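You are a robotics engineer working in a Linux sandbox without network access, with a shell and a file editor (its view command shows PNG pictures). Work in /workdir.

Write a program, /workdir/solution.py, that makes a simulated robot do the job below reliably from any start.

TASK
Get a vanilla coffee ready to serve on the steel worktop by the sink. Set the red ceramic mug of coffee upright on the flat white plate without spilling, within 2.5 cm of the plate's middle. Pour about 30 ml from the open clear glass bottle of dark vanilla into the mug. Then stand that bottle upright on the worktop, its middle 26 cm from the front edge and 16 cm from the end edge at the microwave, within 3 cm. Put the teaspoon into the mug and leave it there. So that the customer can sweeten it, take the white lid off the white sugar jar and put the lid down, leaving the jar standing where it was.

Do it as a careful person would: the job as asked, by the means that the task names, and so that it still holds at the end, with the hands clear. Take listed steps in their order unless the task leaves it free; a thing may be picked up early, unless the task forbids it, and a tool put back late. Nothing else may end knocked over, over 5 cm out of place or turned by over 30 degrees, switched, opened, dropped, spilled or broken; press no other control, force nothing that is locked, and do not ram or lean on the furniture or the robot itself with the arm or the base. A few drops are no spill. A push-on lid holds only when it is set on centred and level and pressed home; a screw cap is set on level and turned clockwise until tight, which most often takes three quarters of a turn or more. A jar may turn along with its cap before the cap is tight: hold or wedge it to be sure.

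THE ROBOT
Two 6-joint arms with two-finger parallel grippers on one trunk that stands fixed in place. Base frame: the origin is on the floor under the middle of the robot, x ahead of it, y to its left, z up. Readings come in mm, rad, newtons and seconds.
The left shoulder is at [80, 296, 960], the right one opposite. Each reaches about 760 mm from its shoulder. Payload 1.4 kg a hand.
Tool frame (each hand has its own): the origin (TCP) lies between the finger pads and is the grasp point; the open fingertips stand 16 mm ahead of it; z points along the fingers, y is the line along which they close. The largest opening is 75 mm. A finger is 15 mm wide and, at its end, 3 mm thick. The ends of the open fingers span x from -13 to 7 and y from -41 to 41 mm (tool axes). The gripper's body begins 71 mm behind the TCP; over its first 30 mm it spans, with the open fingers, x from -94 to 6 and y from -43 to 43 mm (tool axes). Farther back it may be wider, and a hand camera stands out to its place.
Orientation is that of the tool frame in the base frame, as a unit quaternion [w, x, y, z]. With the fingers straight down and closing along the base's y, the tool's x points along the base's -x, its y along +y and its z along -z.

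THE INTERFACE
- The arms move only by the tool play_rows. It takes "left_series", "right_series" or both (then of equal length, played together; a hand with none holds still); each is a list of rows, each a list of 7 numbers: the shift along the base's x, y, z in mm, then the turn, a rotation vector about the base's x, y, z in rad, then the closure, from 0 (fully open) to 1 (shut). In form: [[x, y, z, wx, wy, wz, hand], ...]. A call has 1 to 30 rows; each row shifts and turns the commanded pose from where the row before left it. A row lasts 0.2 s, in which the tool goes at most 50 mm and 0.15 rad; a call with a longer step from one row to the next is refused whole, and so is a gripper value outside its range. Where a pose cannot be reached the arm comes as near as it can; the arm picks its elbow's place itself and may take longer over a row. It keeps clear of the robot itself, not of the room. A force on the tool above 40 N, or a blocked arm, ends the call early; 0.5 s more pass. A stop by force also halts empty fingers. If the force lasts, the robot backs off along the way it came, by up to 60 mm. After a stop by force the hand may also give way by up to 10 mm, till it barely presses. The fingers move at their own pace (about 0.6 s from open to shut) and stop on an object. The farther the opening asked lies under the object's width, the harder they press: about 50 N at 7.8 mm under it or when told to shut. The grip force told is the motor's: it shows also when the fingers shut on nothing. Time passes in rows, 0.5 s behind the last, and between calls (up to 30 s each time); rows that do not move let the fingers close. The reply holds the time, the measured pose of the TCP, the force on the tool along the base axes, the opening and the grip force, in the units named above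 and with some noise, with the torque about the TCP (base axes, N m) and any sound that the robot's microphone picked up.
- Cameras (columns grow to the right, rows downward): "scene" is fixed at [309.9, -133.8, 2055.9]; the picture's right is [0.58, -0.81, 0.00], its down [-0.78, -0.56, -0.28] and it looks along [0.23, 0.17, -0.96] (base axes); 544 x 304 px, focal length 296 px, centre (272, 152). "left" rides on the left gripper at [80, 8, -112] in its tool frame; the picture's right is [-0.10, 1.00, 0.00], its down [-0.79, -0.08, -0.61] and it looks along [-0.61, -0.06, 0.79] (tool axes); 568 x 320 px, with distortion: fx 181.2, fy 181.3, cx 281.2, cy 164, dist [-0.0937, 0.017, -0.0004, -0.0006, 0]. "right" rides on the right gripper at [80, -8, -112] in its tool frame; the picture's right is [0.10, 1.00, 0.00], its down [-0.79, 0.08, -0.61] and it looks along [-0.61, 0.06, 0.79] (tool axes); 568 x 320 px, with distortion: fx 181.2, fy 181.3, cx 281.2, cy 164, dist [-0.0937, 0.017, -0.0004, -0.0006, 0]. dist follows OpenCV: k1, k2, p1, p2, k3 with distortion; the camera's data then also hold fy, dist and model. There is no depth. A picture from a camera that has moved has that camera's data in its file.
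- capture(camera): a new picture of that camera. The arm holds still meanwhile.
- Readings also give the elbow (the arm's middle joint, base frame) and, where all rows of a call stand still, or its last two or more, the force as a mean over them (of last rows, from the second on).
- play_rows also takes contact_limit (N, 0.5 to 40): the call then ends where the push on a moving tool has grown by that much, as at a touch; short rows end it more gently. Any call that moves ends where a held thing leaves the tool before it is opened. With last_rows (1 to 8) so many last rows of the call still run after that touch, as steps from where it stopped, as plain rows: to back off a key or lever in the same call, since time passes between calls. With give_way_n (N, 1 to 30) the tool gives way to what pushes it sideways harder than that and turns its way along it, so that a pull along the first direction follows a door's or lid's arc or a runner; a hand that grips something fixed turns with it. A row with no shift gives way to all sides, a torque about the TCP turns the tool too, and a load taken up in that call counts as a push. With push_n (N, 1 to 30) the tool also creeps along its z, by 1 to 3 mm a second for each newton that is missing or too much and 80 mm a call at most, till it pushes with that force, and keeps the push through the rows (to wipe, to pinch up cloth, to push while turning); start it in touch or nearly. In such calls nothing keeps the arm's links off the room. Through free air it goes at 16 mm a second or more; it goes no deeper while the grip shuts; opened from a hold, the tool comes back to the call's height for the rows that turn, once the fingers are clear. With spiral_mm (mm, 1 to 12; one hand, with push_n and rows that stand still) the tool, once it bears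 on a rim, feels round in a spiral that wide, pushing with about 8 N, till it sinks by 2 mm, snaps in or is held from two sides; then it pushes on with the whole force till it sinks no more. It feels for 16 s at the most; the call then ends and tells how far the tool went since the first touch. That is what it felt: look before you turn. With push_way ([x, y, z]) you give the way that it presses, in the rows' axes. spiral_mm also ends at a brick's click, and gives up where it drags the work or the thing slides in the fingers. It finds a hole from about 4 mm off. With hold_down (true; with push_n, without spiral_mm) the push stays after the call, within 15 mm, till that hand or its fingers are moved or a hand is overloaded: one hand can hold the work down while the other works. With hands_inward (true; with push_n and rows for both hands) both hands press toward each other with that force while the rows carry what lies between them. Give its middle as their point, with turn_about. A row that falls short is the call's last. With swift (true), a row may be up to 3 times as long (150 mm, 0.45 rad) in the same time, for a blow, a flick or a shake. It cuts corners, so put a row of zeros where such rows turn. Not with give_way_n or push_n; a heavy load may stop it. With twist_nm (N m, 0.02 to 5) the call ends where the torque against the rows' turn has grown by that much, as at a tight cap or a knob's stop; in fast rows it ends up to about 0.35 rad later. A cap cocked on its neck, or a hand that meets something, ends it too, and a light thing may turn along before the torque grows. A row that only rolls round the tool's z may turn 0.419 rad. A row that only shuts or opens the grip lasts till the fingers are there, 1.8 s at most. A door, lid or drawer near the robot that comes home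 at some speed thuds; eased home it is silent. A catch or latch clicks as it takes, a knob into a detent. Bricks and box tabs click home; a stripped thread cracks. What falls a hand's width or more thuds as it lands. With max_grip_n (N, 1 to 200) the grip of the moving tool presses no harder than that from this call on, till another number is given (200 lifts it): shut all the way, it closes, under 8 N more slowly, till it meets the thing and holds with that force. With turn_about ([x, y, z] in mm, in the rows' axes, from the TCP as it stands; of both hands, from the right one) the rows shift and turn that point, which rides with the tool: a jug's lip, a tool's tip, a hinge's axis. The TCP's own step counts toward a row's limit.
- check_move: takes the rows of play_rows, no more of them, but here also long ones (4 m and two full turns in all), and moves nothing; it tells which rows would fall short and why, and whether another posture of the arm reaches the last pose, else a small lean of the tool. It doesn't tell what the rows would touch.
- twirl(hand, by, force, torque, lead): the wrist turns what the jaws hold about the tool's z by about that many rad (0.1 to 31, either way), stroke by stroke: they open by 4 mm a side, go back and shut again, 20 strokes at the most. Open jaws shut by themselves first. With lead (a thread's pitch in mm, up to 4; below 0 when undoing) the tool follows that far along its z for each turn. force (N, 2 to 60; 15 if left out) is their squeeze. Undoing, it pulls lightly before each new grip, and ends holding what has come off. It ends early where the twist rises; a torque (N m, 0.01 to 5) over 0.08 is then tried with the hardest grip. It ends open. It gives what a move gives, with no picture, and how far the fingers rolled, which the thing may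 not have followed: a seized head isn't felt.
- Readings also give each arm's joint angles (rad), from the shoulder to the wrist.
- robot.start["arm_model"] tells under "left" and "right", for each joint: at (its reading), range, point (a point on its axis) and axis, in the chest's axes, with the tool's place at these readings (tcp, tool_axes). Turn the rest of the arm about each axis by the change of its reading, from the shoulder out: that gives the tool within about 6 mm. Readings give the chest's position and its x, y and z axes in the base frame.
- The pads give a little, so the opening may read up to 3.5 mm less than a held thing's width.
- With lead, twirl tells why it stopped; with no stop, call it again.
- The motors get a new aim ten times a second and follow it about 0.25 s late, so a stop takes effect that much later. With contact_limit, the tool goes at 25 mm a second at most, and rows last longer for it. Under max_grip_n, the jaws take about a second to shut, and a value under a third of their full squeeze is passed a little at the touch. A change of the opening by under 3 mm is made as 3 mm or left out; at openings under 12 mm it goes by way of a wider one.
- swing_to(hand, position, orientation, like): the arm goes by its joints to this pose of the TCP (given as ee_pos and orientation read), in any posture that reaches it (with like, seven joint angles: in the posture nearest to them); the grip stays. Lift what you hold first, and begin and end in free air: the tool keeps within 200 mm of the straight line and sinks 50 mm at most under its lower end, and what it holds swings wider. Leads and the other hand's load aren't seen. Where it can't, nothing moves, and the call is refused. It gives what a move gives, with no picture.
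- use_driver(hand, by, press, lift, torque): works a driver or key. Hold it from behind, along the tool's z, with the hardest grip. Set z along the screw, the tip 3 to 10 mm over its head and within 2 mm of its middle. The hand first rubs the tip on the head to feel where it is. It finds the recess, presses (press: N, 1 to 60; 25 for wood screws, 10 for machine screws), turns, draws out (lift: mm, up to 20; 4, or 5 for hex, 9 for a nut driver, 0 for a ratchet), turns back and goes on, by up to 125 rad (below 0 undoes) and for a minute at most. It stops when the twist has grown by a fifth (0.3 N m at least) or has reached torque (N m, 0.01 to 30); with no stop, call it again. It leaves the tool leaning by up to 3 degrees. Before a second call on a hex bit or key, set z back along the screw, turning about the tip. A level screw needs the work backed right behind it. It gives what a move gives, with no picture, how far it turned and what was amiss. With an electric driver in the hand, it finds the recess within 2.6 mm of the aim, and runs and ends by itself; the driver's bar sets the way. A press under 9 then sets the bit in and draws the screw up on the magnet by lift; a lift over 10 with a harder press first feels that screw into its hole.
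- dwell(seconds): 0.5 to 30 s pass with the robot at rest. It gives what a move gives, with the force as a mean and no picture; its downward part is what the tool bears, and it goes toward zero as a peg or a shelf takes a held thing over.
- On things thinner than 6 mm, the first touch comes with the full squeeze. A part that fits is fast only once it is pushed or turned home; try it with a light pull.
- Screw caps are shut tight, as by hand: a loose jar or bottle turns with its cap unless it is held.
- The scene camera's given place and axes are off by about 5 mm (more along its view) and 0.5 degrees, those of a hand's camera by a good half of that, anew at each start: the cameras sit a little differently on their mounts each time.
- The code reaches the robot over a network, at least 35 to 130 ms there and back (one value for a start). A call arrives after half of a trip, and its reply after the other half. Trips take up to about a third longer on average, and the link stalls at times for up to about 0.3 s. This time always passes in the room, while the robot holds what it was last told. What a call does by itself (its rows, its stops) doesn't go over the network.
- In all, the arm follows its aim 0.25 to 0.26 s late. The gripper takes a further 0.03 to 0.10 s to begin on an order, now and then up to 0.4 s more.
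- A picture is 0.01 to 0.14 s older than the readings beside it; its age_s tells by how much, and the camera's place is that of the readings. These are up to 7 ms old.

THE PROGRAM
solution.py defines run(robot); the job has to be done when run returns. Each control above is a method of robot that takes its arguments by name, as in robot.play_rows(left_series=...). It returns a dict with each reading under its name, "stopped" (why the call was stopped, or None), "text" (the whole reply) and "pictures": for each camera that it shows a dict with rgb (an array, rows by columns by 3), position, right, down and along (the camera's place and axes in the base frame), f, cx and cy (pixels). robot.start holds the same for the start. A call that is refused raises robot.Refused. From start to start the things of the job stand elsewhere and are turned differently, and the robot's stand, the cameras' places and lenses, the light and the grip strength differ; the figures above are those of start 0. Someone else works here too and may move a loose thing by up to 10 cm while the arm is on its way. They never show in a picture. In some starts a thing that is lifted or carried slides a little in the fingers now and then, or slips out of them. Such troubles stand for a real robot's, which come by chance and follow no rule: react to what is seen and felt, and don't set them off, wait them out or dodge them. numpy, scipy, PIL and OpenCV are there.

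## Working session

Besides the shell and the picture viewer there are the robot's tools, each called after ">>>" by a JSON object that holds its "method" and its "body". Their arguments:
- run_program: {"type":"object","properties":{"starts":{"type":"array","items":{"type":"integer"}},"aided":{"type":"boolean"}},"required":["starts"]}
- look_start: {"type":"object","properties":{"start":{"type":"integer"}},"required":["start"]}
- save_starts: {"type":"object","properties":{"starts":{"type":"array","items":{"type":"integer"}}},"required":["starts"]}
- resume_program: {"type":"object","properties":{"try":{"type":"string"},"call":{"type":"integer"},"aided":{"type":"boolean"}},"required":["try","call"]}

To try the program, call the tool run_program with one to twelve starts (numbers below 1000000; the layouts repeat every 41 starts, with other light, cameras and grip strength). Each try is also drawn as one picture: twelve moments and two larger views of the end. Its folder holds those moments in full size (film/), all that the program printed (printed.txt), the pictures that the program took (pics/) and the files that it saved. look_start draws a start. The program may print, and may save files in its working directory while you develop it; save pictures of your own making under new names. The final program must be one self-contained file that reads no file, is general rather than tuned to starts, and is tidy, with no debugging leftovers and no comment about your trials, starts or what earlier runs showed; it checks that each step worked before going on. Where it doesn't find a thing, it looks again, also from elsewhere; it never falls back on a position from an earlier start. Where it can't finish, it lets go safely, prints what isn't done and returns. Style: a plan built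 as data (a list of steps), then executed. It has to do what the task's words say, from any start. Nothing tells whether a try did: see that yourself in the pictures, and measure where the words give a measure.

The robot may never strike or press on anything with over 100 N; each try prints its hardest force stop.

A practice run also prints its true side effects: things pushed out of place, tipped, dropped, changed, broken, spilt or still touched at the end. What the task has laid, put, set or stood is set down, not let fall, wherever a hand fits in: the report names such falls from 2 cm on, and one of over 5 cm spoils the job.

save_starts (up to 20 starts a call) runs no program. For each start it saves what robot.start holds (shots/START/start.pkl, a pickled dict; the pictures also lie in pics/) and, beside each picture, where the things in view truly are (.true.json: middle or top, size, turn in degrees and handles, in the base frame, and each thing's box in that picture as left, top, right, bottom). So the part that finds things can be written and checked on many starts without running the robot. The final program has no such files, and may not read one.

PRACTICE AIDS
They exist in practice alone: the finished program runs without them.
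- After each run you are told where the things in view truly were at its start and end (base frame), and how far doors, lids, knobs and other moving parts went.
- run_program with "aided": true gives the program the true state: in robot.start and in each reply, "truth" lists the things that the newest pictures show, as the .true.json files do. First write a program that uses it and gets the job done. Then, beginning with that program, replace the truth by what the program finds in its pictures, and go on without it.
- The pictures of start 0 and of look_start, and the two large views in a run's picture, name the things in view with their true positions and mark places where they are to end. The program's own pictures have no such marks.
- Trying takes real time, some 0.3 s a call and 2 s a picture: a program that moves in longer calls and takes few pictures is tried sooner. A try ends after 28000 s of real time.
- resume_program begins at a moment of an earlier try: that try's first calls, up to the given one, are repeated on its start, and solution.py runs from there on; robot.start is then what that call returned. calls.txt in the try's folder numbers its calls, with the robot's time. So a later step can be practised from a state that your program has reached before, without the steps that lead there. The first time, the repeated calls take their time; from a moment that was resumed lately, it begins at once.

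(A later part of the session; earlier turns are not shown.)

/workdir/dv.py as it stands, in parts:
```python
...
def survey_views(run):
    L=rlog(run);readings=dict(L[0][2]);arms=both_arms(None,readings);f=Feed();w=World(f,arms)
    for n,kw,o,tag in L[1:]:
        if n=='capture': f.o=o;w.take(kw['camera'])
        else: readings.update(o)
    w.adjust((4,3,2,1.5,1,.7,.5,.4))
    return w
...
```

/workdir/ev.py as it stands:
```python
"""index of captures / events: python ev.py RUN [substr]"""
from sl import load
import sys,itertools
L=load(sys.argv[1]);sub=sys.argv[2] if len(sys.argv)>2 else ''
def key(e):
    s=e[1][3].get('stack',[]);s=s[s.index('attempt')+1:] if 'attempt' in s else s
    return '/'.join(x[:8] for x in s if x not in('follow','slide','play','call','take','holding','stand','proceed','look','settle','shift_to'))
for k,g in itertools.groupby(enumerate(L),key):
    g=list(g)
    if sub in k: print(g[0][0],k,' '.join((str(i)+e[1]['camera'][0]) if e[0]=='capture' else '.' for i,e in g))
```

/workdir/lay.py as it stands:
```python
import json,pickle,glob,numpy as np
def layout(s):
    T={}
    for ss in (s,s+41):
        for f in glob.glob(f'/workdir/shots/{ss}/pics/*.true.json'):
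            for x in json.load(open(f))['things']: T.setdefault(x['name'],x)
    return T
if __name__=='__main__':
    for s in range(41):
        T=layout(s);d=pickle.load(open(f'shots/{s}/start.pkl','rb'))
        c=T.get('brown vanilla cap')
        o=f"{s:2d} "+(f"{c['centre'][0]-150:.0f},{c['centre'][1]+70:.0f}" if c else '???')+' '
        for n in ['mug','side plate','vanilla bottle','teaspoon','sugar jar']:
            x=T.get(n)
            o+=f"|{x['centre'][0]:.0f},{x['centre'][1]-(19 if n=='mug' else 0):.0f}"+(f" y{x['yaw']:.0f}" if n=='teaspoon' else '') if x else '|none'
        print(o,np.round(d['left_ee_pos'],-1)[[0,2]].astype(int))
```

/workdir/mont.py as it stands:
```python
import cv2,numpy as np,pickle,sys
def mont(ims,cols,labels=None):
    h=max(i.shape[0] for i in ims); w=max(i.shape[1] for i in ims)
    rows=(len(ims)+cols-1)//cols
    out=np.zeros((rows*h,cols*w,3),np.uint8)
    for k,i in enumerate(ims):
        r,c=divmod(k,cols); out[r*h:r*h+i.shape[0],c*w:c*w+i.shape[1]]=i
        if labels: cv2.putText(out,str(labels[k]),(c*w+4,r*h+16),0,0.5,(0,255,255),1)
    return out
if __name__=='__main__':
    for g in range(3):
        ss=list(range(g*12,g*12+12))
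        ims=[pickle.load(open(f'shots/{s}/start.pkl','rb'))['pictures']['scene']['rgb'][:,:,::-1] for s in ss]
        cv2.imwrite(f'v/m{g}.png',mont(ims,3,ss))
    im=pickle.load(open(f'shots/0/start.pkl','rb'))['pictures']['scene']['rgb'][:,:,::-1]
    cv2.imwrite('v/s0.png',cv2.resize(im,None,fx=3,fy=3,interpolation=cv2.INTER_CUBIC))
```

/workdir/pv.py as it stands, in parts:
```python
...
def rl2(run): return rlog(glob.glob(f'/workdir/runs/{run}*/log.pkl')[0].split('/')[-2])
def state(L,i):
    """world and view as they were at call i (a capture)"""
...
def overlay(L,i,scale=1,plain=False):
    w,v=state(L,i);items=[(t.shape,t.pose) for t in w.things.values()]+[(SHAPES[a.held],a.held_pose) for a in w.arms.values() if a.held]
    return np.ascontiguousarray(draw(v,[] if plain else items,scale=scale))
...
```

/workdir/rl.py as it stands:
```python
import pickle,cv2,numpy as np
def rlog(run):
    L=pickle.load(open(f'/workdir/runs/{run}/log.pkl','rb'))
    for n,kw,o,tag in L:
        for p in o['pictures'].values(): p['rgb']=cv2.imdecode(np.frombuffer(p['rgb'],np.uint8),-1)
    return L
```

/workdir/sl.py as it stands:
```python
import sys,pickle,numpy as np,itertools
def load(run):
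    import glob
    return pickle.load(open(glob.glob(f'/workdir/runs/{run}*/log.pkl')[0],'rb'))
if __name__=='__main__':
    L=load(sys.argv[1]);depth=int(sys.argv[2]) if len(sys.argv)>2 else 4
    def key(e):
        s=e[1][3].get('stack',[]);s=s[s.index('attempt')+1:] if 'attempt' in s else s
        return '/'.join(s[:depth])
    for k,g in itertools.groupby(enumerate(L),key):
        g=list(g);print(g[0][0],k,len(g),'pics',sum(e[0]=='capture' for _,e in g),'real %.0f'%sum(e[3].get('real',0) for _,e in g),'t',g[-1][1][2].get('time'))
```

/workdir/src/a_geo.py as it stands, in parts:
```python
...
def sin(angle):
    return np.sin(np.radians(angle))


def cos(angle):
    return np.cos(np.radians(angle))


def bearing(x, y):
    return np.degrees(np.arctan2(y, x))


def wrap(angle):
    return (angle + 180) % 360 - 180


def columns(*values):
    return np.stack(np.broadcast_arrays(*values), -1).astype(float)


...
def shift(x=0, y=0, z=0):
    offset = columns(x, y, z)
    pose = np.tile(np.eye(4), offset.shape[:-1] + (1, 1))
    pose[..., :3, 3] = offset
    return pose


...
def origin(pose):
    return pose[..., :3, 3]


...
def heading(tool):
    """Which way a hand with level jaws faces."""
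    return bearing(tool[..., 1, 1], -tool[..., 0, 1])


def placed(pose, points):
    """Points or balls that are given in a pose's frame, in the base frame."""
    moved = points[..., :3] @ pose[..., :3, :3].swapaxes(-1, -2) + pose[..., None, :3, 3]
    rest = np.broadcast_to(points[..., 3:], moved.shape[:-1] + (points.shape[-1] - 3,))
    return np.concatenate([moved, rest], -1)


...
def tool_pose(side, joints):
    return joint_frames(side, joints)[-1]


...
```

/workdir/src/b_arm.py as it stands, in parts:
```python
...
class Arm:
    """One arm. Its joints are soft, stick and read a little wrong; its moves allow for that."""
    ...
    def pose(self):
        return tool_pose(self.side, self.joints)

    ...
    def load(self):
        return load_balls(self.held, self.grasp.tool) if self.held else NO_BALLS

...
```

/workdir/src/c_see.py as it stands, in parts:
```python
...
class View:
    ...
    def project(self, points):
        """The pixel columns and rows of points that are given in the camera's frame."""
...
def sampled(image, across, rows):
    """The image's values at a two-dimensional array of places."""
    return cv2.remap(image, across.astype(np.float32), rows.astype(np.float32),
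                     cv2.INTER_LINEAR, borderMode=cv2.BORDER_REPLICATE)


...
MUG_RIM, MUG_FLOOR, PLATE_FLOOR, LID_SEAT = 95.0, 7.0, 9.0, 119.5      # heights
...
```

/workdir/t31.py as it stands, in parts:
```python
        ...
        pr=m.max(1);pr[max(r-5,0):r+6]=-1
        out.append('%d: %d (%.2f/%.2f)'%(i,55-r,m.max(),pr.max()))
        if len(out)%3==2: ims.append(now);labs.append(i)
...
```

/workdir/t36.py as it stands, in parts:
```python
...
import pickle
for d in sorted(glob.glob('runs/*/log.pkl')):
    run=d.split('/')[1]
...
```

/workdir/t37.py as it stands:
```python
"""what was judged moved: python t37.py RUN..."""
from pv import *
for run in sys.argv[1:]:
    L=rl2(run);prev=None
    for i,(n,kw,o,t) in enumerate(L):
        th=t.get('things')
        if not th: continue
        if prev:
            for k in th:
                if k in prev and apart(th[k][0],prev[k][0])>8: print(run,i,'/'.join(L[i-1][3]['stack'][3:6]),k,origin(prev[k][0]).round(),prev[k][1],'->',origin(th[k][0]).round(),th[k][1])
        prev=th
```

>>> {"method": "run_program", "body": {"starts": [212,216,218,219,220,221,225,226]}}

```text
start 212: the program ran to its end; ended at 584 s after 275 calls; force stops 0; side effects: none; picture: runs/022_start212/film.png
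truly, at the start (base frame, mm): mug middle [536.0, -214.0, 957.0], turned 90.0 degrees; side plate middle [530.0, -38.0, 920.0], turned 90.0 degrees; vanilla bottle middle [594.0, 115.0, 987.0], turned 107.0 degrees; left back counter worktop top [612.0, -27.0, 910.0], turned -90.0 degrees; teaspoon middle [396.0, -219.0, 917.0], turned 115.0 degrees; sugar jar middle [400.0, 183.0, 978.0], turned -19.0 degrees; white sugar lid middle [400.0, 183.0, 1044.0], turned -19.0 degrees; brown vanilla cap middle [450.0, 280.0, 918.0], turned 90.0 degrees; microwave power dial middle [480.0, 497.0, 1045.0], turned to 180.0 degrees (shut 0.0, open 180.0); microwave timer dial middle [480.0, 497.0, 948.0], turned to 0.0 degrees (shut 0.0, open 300.0)
truly, at the end (base frame, mm): mug middle [527.0, -28.0, 964.0], turned 118.0 degrees; side plate middle [530.0, -38.0, 920.0], turned 90.0 degrees; vanilla bottle middle [561.0, 192.0, 987.0], turned 145.0 degrees; left back counter worktop top [612.0, -27.0, 910.0], turned -90.0 degrees; teaspoon middle [548.0, -31.0, 985.0], turned -155.0 degrees; sugar jar middle [397.0, 189.0, 978.0], turned -19.0 degrees; white sugar lid middle [367.0, 289.0, 925.0], turned 124.0 degrees; microwave power dial middle [480.0, 497.0, 1045.0], turned to 180.0 degrees (shut 0.0, open 180.0); brown vanilla cap middle [450.0, 280.0, 918.0], turned 90.0 degrees; microwave timer dial middle [480.0, 497.0, 948.0], turned to 0.0 degrees (shut 0.0, open 300.0)
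truly, parts that move: microwave power dial turns from 0 (shut) to 180 (open) degrees: 180 at the start, 180 to 180 on the way, 180 at the end; microwave timer dial turns from 0 (shut) to 300 (open) degrees: 0 at the start, 0 to 0 on the way, 0 at the end; washing-up liquid pump slides from 0 (shut) to 14 (open) mm: -0 at the start, -0 to -0 on the way, -0 at the end
Trouble (put the teaspoon into the mug): no hand can take the spoon
Trouble (put the teaspoon into the mug): no hand can take the spoon
Trouble (put the teaspoon into the mug): no hand can take the spoon
Trouble (put the teaspoon into the mug): no hand can take the spoon
Trouble (put the teaspoon into the mug): no hand can take the spoon
Trouble (put the teaspoon into the mug): no hand can take the spoon
Trouble (put the teaspoon into the mug): no hand can take the spoon
Trouble (put the teaspoon into the mug): no hand can take the spoon
Not done: put the teaspoon into the mug
calls 276 real 1783 cpu 233

start 216: the program ran to its end; ended at 349 s after 206 calls; force stops 0; side effects: none; picture: runs/022_start216/film.png
truly, at the start (base frame, mm): mug middle [651.0, -304.0, 957.0], turned 90.0 degrees; side plate middle [561.0, -45.0, 920.0], turned 85.0 degrees; vanilla bottle middle [683.0, 111.0, 987.0], turned -48.0 degrees; left back counter worktop top [662.0, 23.0, 910.0], turned -90.0 degrees; teaspoon middle [408.0, -70.0, 917.0], turned 101.0 degrees; sugar jar middle [493.0, 114.0, 978.0], turned -103.0 degrees; brown vanilla cap middle [500.0, 330.0, 918.0], turned 90.0 degrees; white sugar lid middle [493.0, 114.0, 1044.0], turned -103.0 degrees; microwave timer dial middle [530.0, 547.0, 948.0], turned to 0.0 degrees (shut 0.0, open 300.0); back counter cupboard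 door middle [401.0, 78.0, 515.0], turned to 0.0 degrees (shut 0.0, open 94.0)
truly, at the end (base frame, mm): mug middle [560.0, -30.0, 964.0], turned 119.0 degrees; side plate middle [561.0, -45.0, 920.0], turned 85.0 degrees; vanilla bottle middle [614.0, 239.0, 987.0], turned -10.0 degrees; left back counter worktop top [662.0, 23.0, 910.0], turned -90.0 degrees; teaspoon middle [586.0, -28.0, 988.0], turned -153.0 degrees; sugar jar middle [490.0, 121.0, 978.0], turned -102.0 degrees; white sugar lid middle [441.0, 222.0, 925.0], turned 17.0 degrees; brown vanilla cap middle [500.0, 330.0, 918.0], turned 90.0 degrees; microwave power dial middle [530.0, 547.0, 1045.0], turned to 180.0 degrees (shut 0.0, open 180.0); microwave timer dial middle [530.0, 547.0, 948.0], turned to 0.0 degrees (shut 0.0, open 300.0)
truly, parts that move: microwave timer dial turns from 0 (shut) to 300 (open) degrees: 0 at the start, 0 to 0 on the way, 0 at the end; back counter cupboard door turns from 0 (shut) to 94 (open) degrees: 0 at the start, 0 to 0 on the way, 0 at the end; microwave power dial turns from 0 (shut) to 180 (open) degrees: 180 at the start, 180 to 180 on the way, 180 at the end; washing-up liquid pump slides from 0 (shut) to 14 (open) mm: -0 at the start, -0 to -0 on the way, -0 at the end; tap spout turns from 0 (shut) to 60 (open) degrees: 0 at the start, 0 to 0 on the way, 0 at the end
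All is done.
calls 207 real 1165 cpu 59

start 218: the program ran to its end; ended at 343 s after 208 calls; force stops 0; side effects: none; picture: runs/022_start218/film.png
truly, at the start (base frame, mm): mug middle [681.0, -295.0, 957.0], turned 90.0 degrees; side plate middle [637.0, -40.0, 920.0], turned 90.0 degrees; vanilla bottle middle [682.0, 149.0, 987.0], turned -133.0 degrees; left back counter worktop top [662.0, 23.0, 910.0], turned -90.0 degrees; teaspoon middle [415.0, -187.0, 917.0], turned -64.0 degrees; sugar jar middle [448.0, 131.0, 978.0], turned 100.0 degrees; brown vanilla cap middle [500.0, 330.0, 918.0], turned 90.0 degrees; white sugar lid middle [448.0, 131.0, 1044.0], turned 100.0 degrees; microwave timer dial middle [530.0, 547.0, 948.0], turned to 0.0 degrees (shut 0.0, open 300.0); back counter cupboard door middle [401.0, 78.0, 515.0], turned to 0.0 degrees (shut 0.0, open 94.0)
truly, at the end (base frame, mm): mug middle [632.0, -33.0, 964.0], turned 118.0 degrees; side plate middle [637.0, -40.0, 920.0], turned 90.0 degrees; vanilla bottle middle [615.0, 232.0, 987.0], turned -116.0 degrees; left back counter worktop top [662.0, 23.0, 910.0], turned -90.0 degrees; teaspoon middle [662.0, -39.0, 988.0], turned -152.0 degrees; sugar jar middle [452.0, 132.0, 978.0], turned 101.0 degrees; brown vanilla cap middle [500.0, 330.0, 918.0], turned 90.0 degrees; microwave power dial middle [530.0, 547.0, 1045.0], turned to 180.0 degrees (shut 0.0, open 180.0); white sugar lid middle [436.0, -28.0, 925.0], turned 139.0 degrees; microwave timer dial middle [530.0, 547.0, 948.0], turned to 0.0 degrees (shut 0.0, open 300.0)
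truly, parts that move: microwave timer dial turns from 0 (shut) to 300 (open) degrees: 0 at the start, 0 to 0 on the way, 0 at the end; back counter cupboard door turns from 0 (shut) to 94 (open) degrees: 0 at the start, 0 to 0 on the way, 0 at the end; microwave power dial turns from 0 (shut) to 180 (open) degrees: 180 at the start, 180 to 180 on the way, 180 at the end; tap spout turns from 0 (shut) to 60 (open) degrees: 0 at the start, 0 to 0 on the way, 0 at the end; washing-up liquid pump slides from 0 (shut) to 14 (open) mm: -0 at the start, -0 to -0 on the way, -0 at the end; tap lever turns from 0 (shut) to 40 (open) degrees: -0 at the start, -0 to -0 on the way, -0 at the end
Trouble (put the teaspoon into the mug): the fingers have missed the spoon
All is done.
calls 209 real 1139 cpu 59

start 219: the program ran to its end; ended at 346 s after 203 calls; force stops 0; side effects: none; picture: runs/022_start219/film.png
truly, at the start (base frame, mm): mug middle [497.0, -276.0, 957.0], turned 90.0 degrees; side plate middle [527.0, -73.0, 920.0], turned 168.0 degrees; vanilla bottle middle [662.0, 236.0, 987.0], turned 23.0 degrees; left back counter worktop top [612.0, 73.0, 910.0], turned -90.0 degrees; teaspoon middle [344.0, -212.0, 917.0], turned 122.0 degrees; sugar jar middle [468.0, 150.0, 978.0], turned 43.0 degrees; brown vanilla cap middle [450.0, 380.0, 918.0], turned 90.0 degrees; white sugar lid middle [468.0, 150.0, 1044.0], turned 43.0 degrees; microwave power dial middle [480.0, 596.0, 1045.0], turned to 180.0 degrees (shut 0.0, open 180.0); microwave timer dial middle [480.0, 596.0, 948.0], turned to 0.0 degrees (shut 0.0, open 300.0)
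truly, at the end (base frame, mm): mug middle [529.0, -66.0, 964.0], turned 119.0 degrees; side plate middle [527.0, -73.0, 920.0], turned 168.0 degrees; vanilla bottle middle [566.0, 284.0, 987.0], turned 37.0 degrees; left back counter worktop top [612.0, 73.0, 910.0], turned -90.0 degrees; teaspoon middle [553.0, -76.0, 984.0], turned -150.0 degrees; sugar jar middle [473.0, 152.0, 978.0], turned 46.0 degrees; white sugar lid middle [388.0, 232.0, 925.0], turned 165.0 degrees; brown vanilla cap middle [450.0, 380.0, 918.0], turned 90.0 degrees; microwave power dial middle [480.0, 596.0, 1045.0], turned to 180.0 degrees (shut 0.0, open 180.0); microwave timer dial middle [480.0, 596.0, 948.0], turned to 0.0 degrees (shut 0.0, open 300.0)
truly, parts that move: microwave power dial turns from 0 (shut) to 180 (open) degrees: 180 at the start, 180 to 180 on the way, 180 at the end; microwave timer dial turns from 0 (shut) to 300 (open) degrees: 0 at the start, 0 to 0 on the way, 0 at the end; washing-up liquid pump slides from 0 (shut) to 14 (open) mm: -0 at the start, -0 to -0 on the way, -0 at the end; tap spout turns from 0 (shut) to 60 (open) degrees: 0 at the start, 0 to 0 on the way, 0 at the end
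All is done.
calls 204 real 1198 cpu 65

start 220: the program ran to its end; ended at 460 s after 264 calls; force stops 0; side effects: none; picture: runs/022_start220/film.png
truly, at the start (base frame, mm): mug middle [609.0, -273.0, 957.0], turned 90.0 degrees; side plate middle [589.0, -16.0, 920.0], turned -99.0 degrees; vanilla bottle middle [709.0, 278.0, 987.0], turned -72.0 degrees; left back counter worktop top [662.0, 23.0, 910.0], turned -90.0 degrees; teaspoon middle [437.0, 24.0, 917.0], turned 93.0 degrees; sugar jar middle [435.0, 246.0, 978.0], turned -41.0 degrees; brown vanilla cap middle [500.0, 330.0, 918.0], turned 90.0 degrees; white sugar lid middle [435.0, 246.0, 1044.0], turned -41.0 degrees; microwave timer dial middle [530.0, 547.0, 948.0], turned to 0.0 degrees (shut 0.0, open 300.0)
truly, at the end (base frame, mm): mug middle [586.0, -4.0, 964.0], turned 123.0 degrees; side plate middle [589.0, -16.0, 920.0], turned -99.0 degrees; vanilla bottle middle [622.0, 244.0, 987.0], turned -55.0 degrees; left back counter worktop top [662.0, 23.0, 910.0], turned -90.0 degrees; teaspoon middle [614.0, -30.0, 987.0], turned 151.0 degrees; sugar jar middle [437.0, 243.0, 978.0], turned -42.0 degrees; brown vanilla cap middle [500.0, 330.0, 918.0], turned 90.0 degrees; microwave power dial middle [530.0, 547.0, 1045.0], turned to 180.0 degrees (shut 0.0, open 180.0); white sugar lid middle [452.0, 65.0, 925.0], turned -5.0 degrees; microwave timer dial middle [530.0, 547.0, 948.0], turned to 0.0 degrees (shut 0.0, open 300.0)
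truly, parts that move: microwave timer dial turns from 0 (shut) to 300 (open) degrees: 0 at the start, 0 to 0 on the way, 0 at the end; microwave power dial turns from 0 (shut) to 180 (open) degrees: 180 at the start, 180 to 180 on the way, 180 at the end; washing-up liquid pump slides from 0 (shut) to 14 (open) mm: -0 at the start, -0 to -0 on the way, -0 at the end; tap spout turns from 0 (shut) to 60 (open) degrees: 0 at the start, 0 to 0 on the way, 0 at the end; back counter cupboard door turns from 0 (shut) to 94 (open) degrees: 0 at the start, 0 to 0 on the way, 0 at the end
Trouble (pour 30 ml of vanilla into the mug): the bottle has slid in the fingers
Trouble (put the teaspoon into the mug): the fingers have missed the spoon
All is done.
calls 265 real 1445 cpu 85

start 221: the program ran to its end; ended at 480 s after 277 calls; force stops 0; side effects: none; picture: runs/022_start221/film.png
truly, at the start (base frame, mm): mug middle [491.0, -265.0, 957.0], turned 90.0 degrees; side plate middle [580.0, -93.0, 920.0], turned 90.0 degrees; vanilla bottle middle [595.0, 91.0, 987.0], turned 152.0 degrees; left back counter worktop top [662.0, 23.0, 910.0], turned -90.0 degrees; teaspoon middle [386.0, -153.0, 917.0], turned -114.0 degrees; sugar jar middle [431.0, -23.0, 978.0], turned 0.0 degrees; brown vanilla cap middle [500.0, 330.0, 918.0], turned 90.0 degrees; white sugar lid middle [431.0, -23.0, 1044.0], turned 0.0 degrees; microwave timer dial middle [530.0, 547.0, 948.0], turned to 0.0 degrees (shut 0.0, open 300.0); back counter cupboard door middle [401.0, 78.0, 515.0], turned to 0.0 degrees (shut 0.0, open 94.0)
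truly, at the end (base frame, mm): mug middle [582.0, -87.0, 964.0], turned 70.0 degrees; side plate middle [580.0, -93.0, 920.0], turned 90.0 degrees; vanilla bottle middle [612.0, 234.0, 987.0], turned -156.0 degrees; left back counter worktop top [662.0, 23.0, 910.0], turned -90.0 degrees; teaspoon middle [584.0, -98.0, 981.0], turned -166.0 degrees; sugar jar middle [427.0, -23.0, 978.0], turned -1.0 degrees; white sugar lid middle [426.0, -198.0, 925.0], turned -62.0 degrees; brown vanilla cap middle [500.0, 330.0, 918.0], turned 90.0 degrees; microwave power dial middle [530.0, 547.0, 1045.0], turned to 180.0 degrees (shut 0.0, open 180.0); microwave timer dial middle [530.0, 547.0, 948.0], turned to 0.0 degrees (shut 0.0, open 300.0)
truly, parts that move: microwave timer dial turns from 0 (shut) to 300 (open) degrees: 0 at the start, 0 to 0 on the way, 0 at the end; back counter cupboard door turns from 0 (shut) to 94 (open) degrees: 0 at the start, 0 to 0 on the way, 0 at the end; microwave power dial turns from 0 (shut) to 180 (open) degrees: 180 at the start, 180 to 180 on the way, 180 at the end; washing-up liquid pump slides from 0 (shut) to 14 (open) mm: -0 at the start, -0 to -0 on the way, -0 at the end
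Trouble (stand the bottle in its place): the bottle has slid in the fingers
All is done.
calls 278 real 1515 cpu 92

start 225: the program ran to its end; ended at 436 s after 257 calls; force stops 0; side effects: none; picture: runs/022_start225/film.png
truly, at the start (base frame, mm): mug middle [526.0, -300.0, 957.0], turned 90.0 degrees; side plate middle [571.0, -128.0, 920.0], turned 89.0 degrees; vanilla bottle middle [675.0, 151.0, 987.0], turned -146.0 degrees; left back counter worktop top [662.0, 23.0, 910.0], turned -90.0 degrees; teaspoon middle [436.0, -241.0, 917.0], turned 95.0 degrees; sugar jar middle [467.0, 48.0, 978.0], turned 102.0 degrees; brown vanilla cap middle [500.0, 330.0, 918.0], turned 90.0 degrees; white sugar lid middle [467.0, 48.0, 1044.0], turned 102.0 degrees; microwave timer dial middle [530.0, 547.0, 948.0], turned to 0.0 degrees (shut 0.0, open 300.0); back counter cupboard door middle [401.0, 78.0, 515.0], turned to 0.0 degrees (shut 0.0, open 94.0)
truly, at the end (base frame, mm): mug middle [556.0, -125.0, 964.0], turned 129.0 degrees; side plate middle [571.0, -128.0, 920.0], turned 89.0 degrees; vanilla bottle middle [608.0, 232.0, 987.0], turned -143.0 degrees; left back counter worktop top [662.0, 23.0, 910.0], turned -90.0 degrees; teaspoon middle [586.0, -131.0, 986.0], turned -162.0 degrees; sugar jar middle [471.0, 41.0, 978.0], turned 94.0 degrees; white sugar lid middle [448.0, 275.0, 925.0], turned -167.0 degrees; brown vanilla cap middle [500.0, 330.0, 918.0], turned 90.0 degrees; microwave power dial middle [530.0, 547.0, 1045.0], turned to 180.0 degrees (shut 0.0, open 180.0); microwave timer dial middle [530.0, 547.0, 948.0], turned to 0.0 degrees (shut 0.0, open 300.0)
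truly, parts that move: microwave timer dial turns from 0 (shut) to 300 (open) degrees: 0 at the start, 0 to 0 on the way, 0 at the end; back counter cupboard door turns from 0 (shut) to 94 (open) degrees: 0 at the start, 0 to 0 on the way, 0 at the end; microwave power dial turns from 0 (shut) to 180 (open) degrees: 180 at the start, 180 to 180 on the way, 180 at the end; washing-up liquid pump slides from 0 (shut) to 14 (open) mm: -0 at the start, -0 to -0 on the way, -0 at the end
Trouble (take the lid off the sugar jar): the jar has slid in the fingers
All is done.
calls 258 real 1407 cpu 68

start 226: the program ran to its end; ended at 385 s after 200 calls; force stops 0; side effects: none; picture: runs/022_start226/film.png
truly, at the start (base frame, mm): mug middle [653.0, -315.0, 957.0], turned 90.0 degrees; side plate middle [580.0, -124.0, 920.0], turned 90.0 degrees; vanilla bottle middle [709.0, 135.0, 987.0], turned 72.0 degrees; left back counter worktop top [662.0, 23.0, 910.0], turned -90.0 degrees; teaspoon middle [423.0, -257.0, 917.0], turned -108.0 degrees; sugar jar middle [425.0, -76.0, 978.0], turned 171.0 degrees; brown vanilla cap middle [500.0, 330.0, 918.0], turned 90.0 degrees; white sugar lid middle [425.0, -76.0, 1044.0], turned 171.0 degrees; microwave timer dial middle [530.0, 547.0, 948.0], turned to 0.0 degrees (shut 0.0, open 300.0); microwave power dial middle [530.0, 547.0, 1045.0], turned to 180.0 degrees (shut 0.0, open 180.0); back counter cupboard door middle [401.0, 78.0, 515.0], turned to 0.0 degrees (shut 0.0, open 94.0)
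truly, at the end (base frame, mm): mug middle [589.0, -106.0, 964.0], turned 112.0 degrees; side plate middle [580.0, -124.0, 920.0], turned 90.0 degrees; vanilla bottle middle [608.0, 232.0, 987.0], turned 79.0 degrees; left back counter worktop top [662.0, 23.0, 910.0], turned -90.0 degrees; teaspoon middle [506.0, -301.0, 917.0], turned -100.0 degrees; sugar jar middle [420.0, -79.0, 978.0], turned 173.0 degrees; white sugar lid middle [441.0, -229.0, 925.0], turned 100.0 degrees; brown vanilla cap middle [500.0, 330.0, 918.0], turned 90.0 degrees; microwave power dial middle [530.0, 547.0, 1045.0], turned to 180.0 degrees (shut 0.0, open 180.0); microwave timer dial middle [530.0, 547.0, 948.0], turned to 0.0 degrees (shut 0.0, open 300.0)
truly, parts that move: microwave timer dial turns from 0 (shut) to 300 (open) degrees: 0 at the start, 0 to 0 on the way, 0 at the end; microwave power dial turns from 0 (shut) to 180 (open) degrees: 180 at the start, 180 to 180 on the way, 180 at the end; back counter cupboard door turns from 0 (shut) to 94 (open) degrees: 0 at the start, 0 to 0 on the way, 0 at the end; washing-up liquid pump slides from 0 (shut) to 14 (open) mm: -0 at the start, -0 to -0 on the way, -0 at the end; tap spout turns from 0 (shut) to 60 (open) degrees: 0 at the start, 0 to 0 on the way, 0 at the end; tap lever turns from 0 (shut) to 40 (open) degrees: -0 at the start, -0 to -0 on the way, -0 at the end
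Trouble (put the teaspoon into the mug): something has been moved
Trouble (put the teaspoon into the mug): no hand can take the spoon
Trouble (put the teaspoon into the mug): no hand can take the spoon
Trouble (put the teaspoon into the mug): no hand can take the spoon
Trouble (put the teaspoon into the mug): no hand can take the spoon
Trouble (put the teaspoon into the mug): no hand can take the spoon
Trouble (put the teaspoon into the mug): no hand can take the spoon
Trouble (put the teaspoon into the mug): no hand can take the spoon
Trouble (put the teaspoon into the mug): no hand can take the spoon
Not done: put the teaspoon into the mug
calls 201 real 1432 cpu 158
```

```bash
cd /workdir; cat /tmp/all2.txt | grep -c . ; grep FAIL /tmp/all2.txt; python ev.py 022_start226 | sed -n '/dip_spoo/,/open_jar/p' | cut -c1-150; python t37.py 022_start226 022_start212;  python ev.py 022_start212 | sed -n '/dip_spoo/,/open_jar/p' | cut -c1-150
```

```text
41
30 mugR35:23 FAIL pour 30 ml o: no hand can take the bottle | 18 128 83s
121 dip_spoo/pick/close_on/travel . 122r . 124r . 126r 127s 128l
129 review/park/travel .
130 review 130s 131l 132r 133s 134l 135r 136s 137l 138r 139s 140l 141r 142s 143l 144r 145s 146l 147r 148s 149l 150r 151s 152l 153r 154s 155l 156r
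157 open_jar/close_on/travel . 158l . 160l . 162l
022_start226 47 review/look/take mug [ 580. -131.  919.] False -> [ 584. -124.  919.] True
022_start226 129 dip_spoon/holding/pick spoon [ 399. -304.  910.] True -> [ 491. -359.  910.] True
022_start212 170 survey/follow/play spoon [530. -42. 942.] False -> [ 395. -439.  910.] True
022_start212 205 review/look/take spoon [ 395. -439.  910.] True -> [ 378. -554.  910.] True
128 dip_spoo/pick/close_on/travel . 129r . 131r . 133r
134 dip_spoo/pick/close_on .
135 dip_spoo/pick/close_on/touch_do . . .
138 dip_spoo/pick/close_on/grip .
139 dip_spoo/pick/lift .
140 dip_spoo/travel . 141s . 143s . 145s 146l
147 dip_spoo/touch_do . . .
150 dip_spoo/let_go/relax .
151 dip_spoo/let_go/grip .
152 dip_spoo/let_go .
153 review/park/travel .
154 review 154s 155l 156r
157 survey 157s 158l 159r . 161l . 163l . . 166r . 168r .
170 review 170s 171l 172r
173 survey 173s 174l 175r . 177l . 179l . . 182r . 184r .
186 review 186s 187l 188r
189 survey 189s 190l 191r . 193l . 195l . . 198r . 200r .
202 review 202s 203l 204r 205s 206l 207r 208s 209l 210r 211s 212l 213r 214s 215l 216r 217s 218l 219r
220 open_jar/close_on/travel . 221r . 223r . 225r
```

```bash
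cd /workdir; cat > t33.py <<'E'
from pv import *
ims=[]
for run,ix in (('022_start226',(126,130,132)),('022_start212',(154,155,156,161,166,170))):
    L=rl2(run)
    for i in ix:
        while L[i][0]!='capture': i+=1
        if i in(154,155,156,170):
            w,v=state(L,i);u,r=v.project(placed(inv(v.pose)@w.things['mug'].pose,np.array([[0,0,95.]])))
            im=cv2.getRectSubPix(v.rgb,(142,80),(float(u[0]),float(r[0])))
            ims.append(cv2.resize(im[...,::-1].astype(np.uint8),(568,320),interpolation=cv2.INTER_CUBIC))
        else: ims.append(cv2.resize(overlay(L,i,1),(568,320)))
cv2.imwrite('v/a.png',mont(ims,3,list(range(9))))
E
python t33.py; cat t17.py
```

```text
"""replay a look: python t17.py RUN i j k"""
from pv import *
L=rl2(sys.argv[1])
for grp in sys.argv[2:]:
    ix=[int(x) for x in grp.split(',')]
    w,v=state(L,ix[0]);w.views=[]
    for i in ix:
        w.robot.o=L[i][2];w.views.append(w.take(L[i][1]['camera']))
    print(grp)
    for t in list(w.things.values()):
        if not t.upright: continue
        per=[]
        for v in w.views:
            if w.shown(t,v)>.5:
                p,s=w.polish(t.name,[v],t.pose);per.append('%s %.2f %s'%(v.camera.name[0],s,(origin(p)-origin(t.pose))[:2].round()))
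        p0=t.pose.copy();m=w.recheck(t)
        print('  ',t.name,origin(p0)[:2].round(),'MOVED' if m else '',t.seen,(origin(w.things[t.name].pose)-origin(p0))[:2].round(),per)
```

View /workdir/v/a.png

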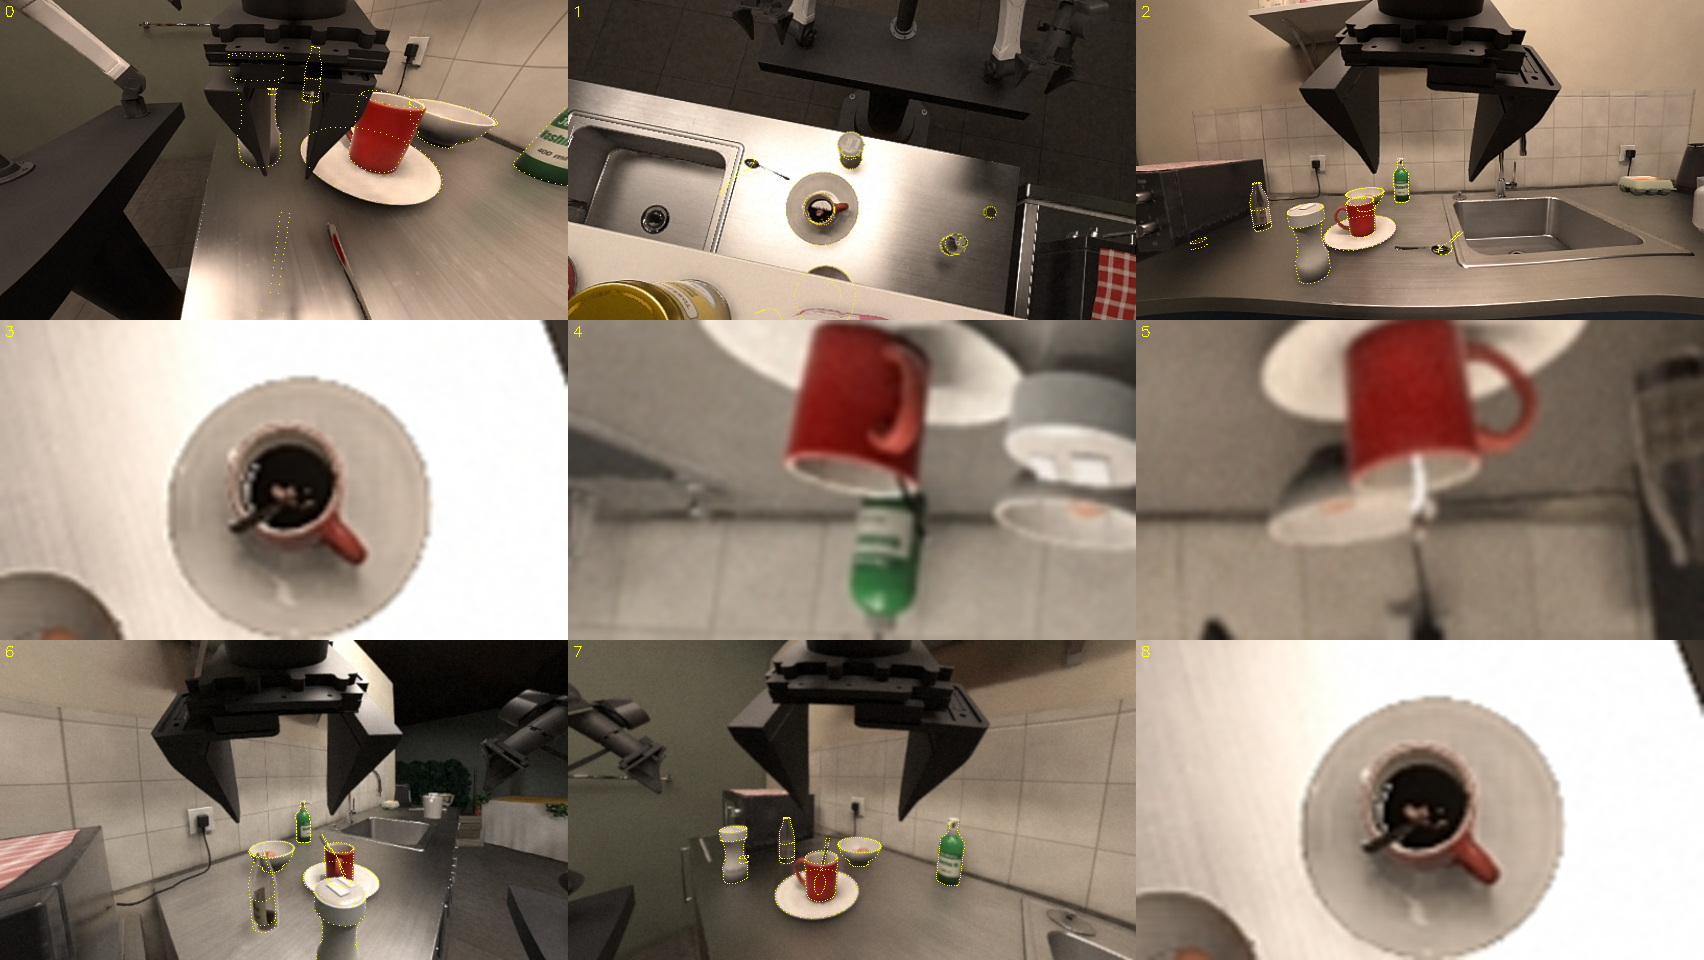

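```bash
cd /workdir; cat > t38.py <<'E'
"""spoon-in-mug: scene camera's change at the mug between successive reviews"""
from pv import *
import pickle
def change(v0,v1,mug):
    way,out=np.meshgrid(np.arange(0,360,4),np.arange(12,52,3))
    pts=placed(inv(v1.pose)@shift(*origin(mug)),columns(out*cos(way),out*sin(way),MUG_RIM+(out-36)*1.8))
    a,b=(np.log(sampled(v.rgb,*v1.project(pts)).mean(2)+30) for v in(v0,v1))
    d=b-a;d=np.abs(d-np.median(d))
    m=d.mean(0);return m.max()-np.median(m),np.median(m)
for d in sorted(glob.glob('runs/*/log.pkl')):
    run=d.split('/')[1]
    if int(run[:3])<19: continue
    L=pickle.load(open(d,'rb'))
    rv=[i for i,(n,kw,o,t) in enumerate(L) if n=='capture' and kw['camera']=='scene' and 'review' in t['stack'] and 'mug' in t['things'] and t['poured']>10]
    prev=None;out=[]
    for i in rv[:7]:
        w,v=state(L,i);sp=w.things.get('spoon');isin=sp is not None and not sp.upright
        if prev: out.append(('IN:' if isin and not prev[1] else '')+'%.2f/%.2f'%change(prev[0],v,w.things['mug'].pose))
        prev=(v,isin)
    print(run,' '.join(out),flush=True)
E
python t38.py
```

```text
Traceback (most recent call last):
  File "/workdir/t38.py", line 17, in <module>
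    w,v=state(L,i);sp=w.things.get('spoon');isin=sp is not None and not sp.upright
        ~~~~~^^^^^
  File "/workdir/pv.py", line 17, in state
    return w,(w.take(kw['camera']) if n=='capture' else None)
              ~~~~~~^^^^^^^^^^^^^^
  File "/workdir/src/d_world.py", line 49, in take
    return View(self.cameras[camera], picture, np.vstack([arm.balls() for arm in self.arms.values()]))
  File "/workdir/src/c_see.py", line 45, in __init__
    self.rgb = picture["rgb"].astype(np.float32)
               ^^^^^^^^^^^^^^^^^^^^^
AttributeError: 'bytes' object has no attribute 'astype'
```

```bash
cd /workdir; sed -i "s/L=pickle.load(open(d,'rb'))/L=rl2(run)/" t38.py; python t38.py
```

```text
019_start109 0.05/0.01 IN:0.43/0.05 0.03/0.03 0.03/0.03 0.01/0.01
019_start111 0.07/0.05 0.03/0.02 0.03/0.02 IN:0.70/0.09 0.04/0.03 0.03/0.03
019_start112 0.06/0.02 IN:0.40/0.14 0.03/0.02 0.04/0.02 0.01/0.01 0.01/0.01
019_start116 0.04/0.02 0.02/0.01 0.24/0.23 0.02/0.01 0.02/0.01 0.03/0.01
019_start124 0.02/0.01 0.02/0.01 IN:0.25/0.15 0.01/0.01 0.02/0.01 0.02/0.01
019_start132 0.03/0.02 0.01/0.01 IN:0.73/0.05 0.02/0.01 0.01/0.01 0.01/0.01
019_start86 0.07/0.04 0.01/0.01 0.02/0.02 IN:0.69/0.05 0.06/0.06 0.02/0.02
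019_start92 0.13/0.04 IN:0.56/0.08 0.03/0.02 0.03/0.02 0.01/0.02
020_start12 0.14/0.04 0.01/0.01 0.01/0.01 0.01/0.01 IN:0.41/0.07 0.01/0.01
020_start157 0.17/0.04 0.02/0.02 IN:0.26/0.20 0.88/0.26 0.89/0.26 0.03/0.02
020_start33 0.08/0.02 IN:0.63/0.06 0.03/0.02 0.01/0.01 0.01/0.01 0.05/0.02
020_start49 0.11/0.01 0.11/0.02 0.17/0.03 0.04/0.03 0.01/0.01 IN:0.32/0.10
020_start5 0.12/0.02 0.01/0.01 IN:0.82/0.09 0.03/0.02 0.03/0.02 0.01/0.02
020_start66 0.10/0.04 IN:0.71/0.07 0.07/0.03 0.06/0.03 0.01/0.01
020_start72 0.06/0.04 0.05/0.05 0.02/0.02 0.02/0.02 0.02/0.02 0.01/0.02
020_start78 
021_start12 0.02/0.01 0.02/0.01 IN:0.29/0.15 0.03/0.02 0.02/0.00 0.00/0.00
021_start19 0.06/0.05 0.03/0.04 0.03/0.02 IN:0.67/0.09 0.04/0.02 0.02/0.02
021_start23 0.03/0.04 IN:0.53/0.07 0.04/0.03 0.01/0.01 0.01/0.01 0.03/0.03
021_start3 0.08/0.02 0.10/0.02 0.07/0.02 0.07/0.03 0.04/0.05 IN:0.60/0.07
021_start45 0.03/0.03 0.01/0.02 IN:0.73/0.06 0.08/0.07 0.02/0.03 0.03/0.02
021_start49 0.03/0.02 0.01/0.01 IN:0.71/0.06 0.02/0.01 0.01/0.02 0.01/0.02
021_start70 0.05/0.03 0.01/0.01 0.01/0.01 0.01/0.01 0.01/0.01 IN:0.72/0.10
021_start78 0.01/0.02 0.05/0.03 0.07/0.04 0.05/0.04 0.01/0.02 0.02/0.02
022_start212 0.03/0.03 IN:0.59/0.08 0.02/0.01 0.01/0.01 0.01/0.01 0.01/0.01
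022_start216 0.03/0.02 IN:0.55/0.07 0.08/0.05 0.04/0.01 0.01/0.01 0.08/0.05
022_start218 0.01/0.01 0.01/0.01 IN:0.59/0.10 0.02/0.01 0.01/0.01 0.01/0.01
022_start219 0.02/0.04 IN:0.47/0.11 0.05/0.05 0.01/0.01 0.01/0.01 0.04/0.05
022_start220 0.06/0.04 0.02/0.02 IN:0.44/0.08 0.03/0.02 0.03/0.02 0.02/0.02
022_start221 0.03/0.04 0.03/0.02 0.02/0.02 0.02/0.02 0.02/0.02 IN:0.62/0.08
022_start225 0.03/0.03 IN:0.58/0.11 0.03/0.02 0.02/0.02 0.02/0.02 0.01/0.02
022_start226 0.04/0.02 0.02/0.01 0.03/0.02 0.03/0.01 0.02/0.01 0.03/0.02
```

```bash
cd /workdir; cat > t39.py <<'E'
"""all spoon grasps"""
from pv import *
import pickle
for d in sorted(glob.glob('runs/*/log.pkl')):
    run=d.split('/')[1]
    if int(run[:3])<int(sys.argv[1]): continue
    L=pickle.load(open(d,'rb'))
    for i,(n,kw,o,t) in enumerate(L):
        s=t.get('stack',[])
        if 'dip_spoon' in s and 'close_on' in s and 'grip' in s:
            sd=t['side'];A=Arm.__new__(Arm);A.side=sd;A.readings=o;A.offsets=t['offsets']
            sp=t['things']['spoon'][0];g=t['grasp'];rel=inv(sp)@A.pose@inv(g)
            T=tool_pose(sd,t['target']);k=i
            while L[k][0]!='capture': k-=1
            print(run,k,i,sd[0],'op %.1f'%A.opening,'pitch %.0f'%np.degrees(np.arcsin(-g[2,2])),'yaw',int(wrap(heading(g))),'rel',origin(rel).round(),'miss',((origin(A.pose)-origin(T))@sp[:3,:3]).round(),'at',origin(sp)[:2].round(),'%.0f'%bearing(*sp[:2,0]), 'MISS' if A.opening<1.5 else '')
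E
python t39.py 20
```

```text
020_start12 260 264 r op 7.8 pitch 70 yaw -180 rel [-0.  0. -4.] miss [ 0. -2.  6.] at [ 398. -306.] -133 
020_start157 151 156 r op 8.2 pitch 70 yaw -180 rel [  4.  -1. -10.] miss [-1. -1. 13.] at [ 376. -255.] -162 
020_start33 145 149 r op 7.8 pitch 70 yaw -180 rel [ 2. -3. -0.] miss [ 1. -5. 10.] at [ 319. -219.] -82 
020_start49 394 399 l op 6.6 pitch 55 yaw 0 rel [ 2.  1. -3.] miss [ 2. -0.  7.] at [486.  23.] -84 
020_start49 416 420 l op 6.9 pitch 90 yaw -180 rel [ 8. -2. -3.] miss [-1. -2.  6.] at [475.  91.] -86 
020_start5 158 166 r op 8.2 pitch 70 yaw -180 rel [-0. -7. -9.] miss [-2. -1. 15.] at [ 402. -140.] -134 
020_start66 147 151 r op 7.0 pitch 80 yaw -180 rel [ 4.  0. -4.] miss [-0.  0.  7.] at [ 361. -295.] -180 
020_start72 196 200 r op 6.8 pitch 70 yaw 0 rel [-4.  1. -6.] miss [-0. -1.  8.] at [479.  64.] 21 
020_start72 219 223 l op 1.0 pitch 70 yaw -180 rel [-4. -3.  2.] miss [-5.  1. 16.] at [384.  80.] 96 MISS
020_start72 250 254 l op 6.8 pitch 55 yaw -180 rel [ 3. -1. -4.] miss [-2.  2.  9.] at [409.  42.] 102 
020_start72 271 275 l op 7.8 pitch 70 yaw -180 rel [-2.  1. -3.] miss [-2.  4.  9.] at [382.  72.] 111 
020_start78 113 117 r op 7.0 pitch 70 yaw 0 rel [-1. -0. -3.] miss [ 1. -3.  8.] at [ 593. -450.] -43 
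020_start78 136 140 r op 16.9 pitch 70 yaw -180 rel [5. 3. 1.] miss [ 2. -6. 12.] at [ 365. -370.] -85 
020_start78 155 159 r op 8.0 pitch 70 yaw -180 rel [6. 0. 0.] miss [-0. -2. 10.] at [ 365. -370.] -85 
021_start12 190 194 r op 7.8 pitch 70 yaw -180 rel [-2.  0. -5.] miss [-2. -2.  7.] at [ 399. -302.] -133 
021_start19 175 179 r op 7.0 pitch 90 yaw 0 rel [-4. -3. -1.] miss [-1. -3. 12.] at [ 429. -185.] -20 
021_start19 198 202 r op 8.0 pitch 70 yaw -180 rel [ 4.  7. -3.] miss [1. 3. 8.] at [ 412. -199.] 123 
021_start23 137 141 r op 7.2 pitch 90 yaw -180 rel [-1. -3. -2.] miss [0. 3. 8.] at [ 331. -107.] 107 
021_start3 310 314 r op 7.1 pitch 90 yaw -180 rel [-0. -5.  0.] miss [-0. -3. 11.] at [ 422. -206.] -54 
021_start45 128 132 l op 6.9 pitch 42 yaw 0 rel [ 1.  3. -0.] miss [ 1.  2. 10.] at [535. -65.] -87 
021_start45 149 153 l op 6.9 pitch 90 yaw -180 rel [ 7.  5. -0.] miss [ 0. -3. 10.] at [504. 186.] -65 
021_start49 129 133 l op 6.6 pitch 55 yaw 0 rel [ 1. -3. -3.] miss [ 1. -2.  7.] at [486.  22.] -85 
021_start49 150 154 l op 6.9 pitch 90 yaw -180 rel [-1. -6. -3.] miss [ 0. -5.  8.] at [476.  88.] -86 
021_start70 207 211 r op 6.8 pitch 70 yaw 0 rel [-1.  4. -4.] miss [-0.  4.  7.] at [536. -33.] 43 
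021_start70 228 232 r op 0.0 pitch 90 yaw -180 rel [ 5. -2. -2.] miss [1. 3. 9.] at [418. -73.] 88 MISS
021_start70 245 249 r op 6.5 pitch 55 yaw 0 rel [ 0. -3. -3.] miss [ 3.  1. 11.] at [524. -87.] 72 
021_start70 266 270 r op 6.8 pitch 90 yaw -180 rel [ 1. -2. -2.] miss [0. 3. 8.] at [ 455. -166.] 69 
021_start78 259 263 r op 6.8 pitch 70 yaw 0 rel [-0. -1. -2.] miss [ 1. -3.  8.] at [ 593. -450.] -43 
021_start78 292 296 r op 8.0 pitch 70 yaw -180 rel [ 1. -2. -1.] miss [ 1. -3.  9.] at [ 404. -372.] -89 
022_start212 133 138 r op 7.8 pitch 70 yaw -180 rel [ 2.  6. -6.] miss [ 1.  6. 13.] at [ 370. -172.] 114 
022_start216 126 130 r op 7.0 pitch 90 yaw -180 rel [ 5. -2. -2.] miss [3. 4. 9.] at [391. -22.] 101 
022_start218 128 132 r op 0.0 pitch 70 yaw -180 rel [ 0. -4. -1.] miss [ 0. -4.  9.] at [ 431. -235.] -63 MISS
022_start218 145 150 r op 7.1 pitch 90 yaw -180 rel [-6. -1. -1.] miss [ 1. -3.  9.] at [ 452. -312.] -64 
022_start219 125 129 r op 8.2 pitch 70 yaw -180 rel [-0.  3. -4.] miss [-0.  2.  6.] at [ 317. -176.] 122 
022_start220 177 183 l op 0.0 pitch 70 yaw -180 rel [-2.  3. -5.] miss [ 0.  3. 15.] at [423.  74.] 92 MISS
022_start220 196 201 l op 7.8 pitch 70 yaw -180 rel [-4.  3. -3.] miss [-0. -0.  7.] at [362.  40.] 102 
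022_start221 187 191 r op 6.3 pitch 42 yaw -180 rel [-5.  9. -3.] miss [-6.  4. 15.] at [ 358. -199.] -118 
022_start221 209 213 r op 7.6 pitch 70 yaw -180 rel [-4. -4. -2.] miss [-1.  1.  8.] at [ 414. -196.] 160 
022_start225 134 138 r op 7.0 pitch 90 yaw -180 rel [ 2. -1. -1.] miss [-0.  5.  9.] at [ 438. -188.] 94 
```

```bash
cd /workdir; cat > t33.py <<'E'
from pv import *
ims=[]
for run,ix in (('022_start218',(124,126,128)),('022_start220',(173,175,177)),('021_start70',(224,226,228))):
    L=rl2(run)
    for i in ix:
        while L[i][0]!='capture': i-=1
        ims.append(cv2.resize(overlay(L,i,1),(568,320)))
cv2.imwrite('v/a.png',mont(ims,3,list(range(9))))
E
python t33.py; cp -r src /tmp/src_new; mkdir -p /tmp/old; sed 's#/workdir/src/#/workdir/src_ctx8_begin/#' dv.py > /tmp/old/dv.py; sed -i 's/both_arms(None,readings)/None/' /tmp/old/dv.py; cp off.py /tmp/old/; PYTHONPATH=/workdir python /tmp/old/off.py 2 30
```

```text
Traceback (most recent call last):
  File "/tmp/old/off.py", line 2, in <module>
    from dv import *
  File "/tmp/old/dv.py", line 2, in <module>
    from rl import *
  File "/workdir/rl.py", line 1, in <module>
    import pickle,cv2,numpy as np
ModuleNotFoundError: No module named 'cv2'
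```

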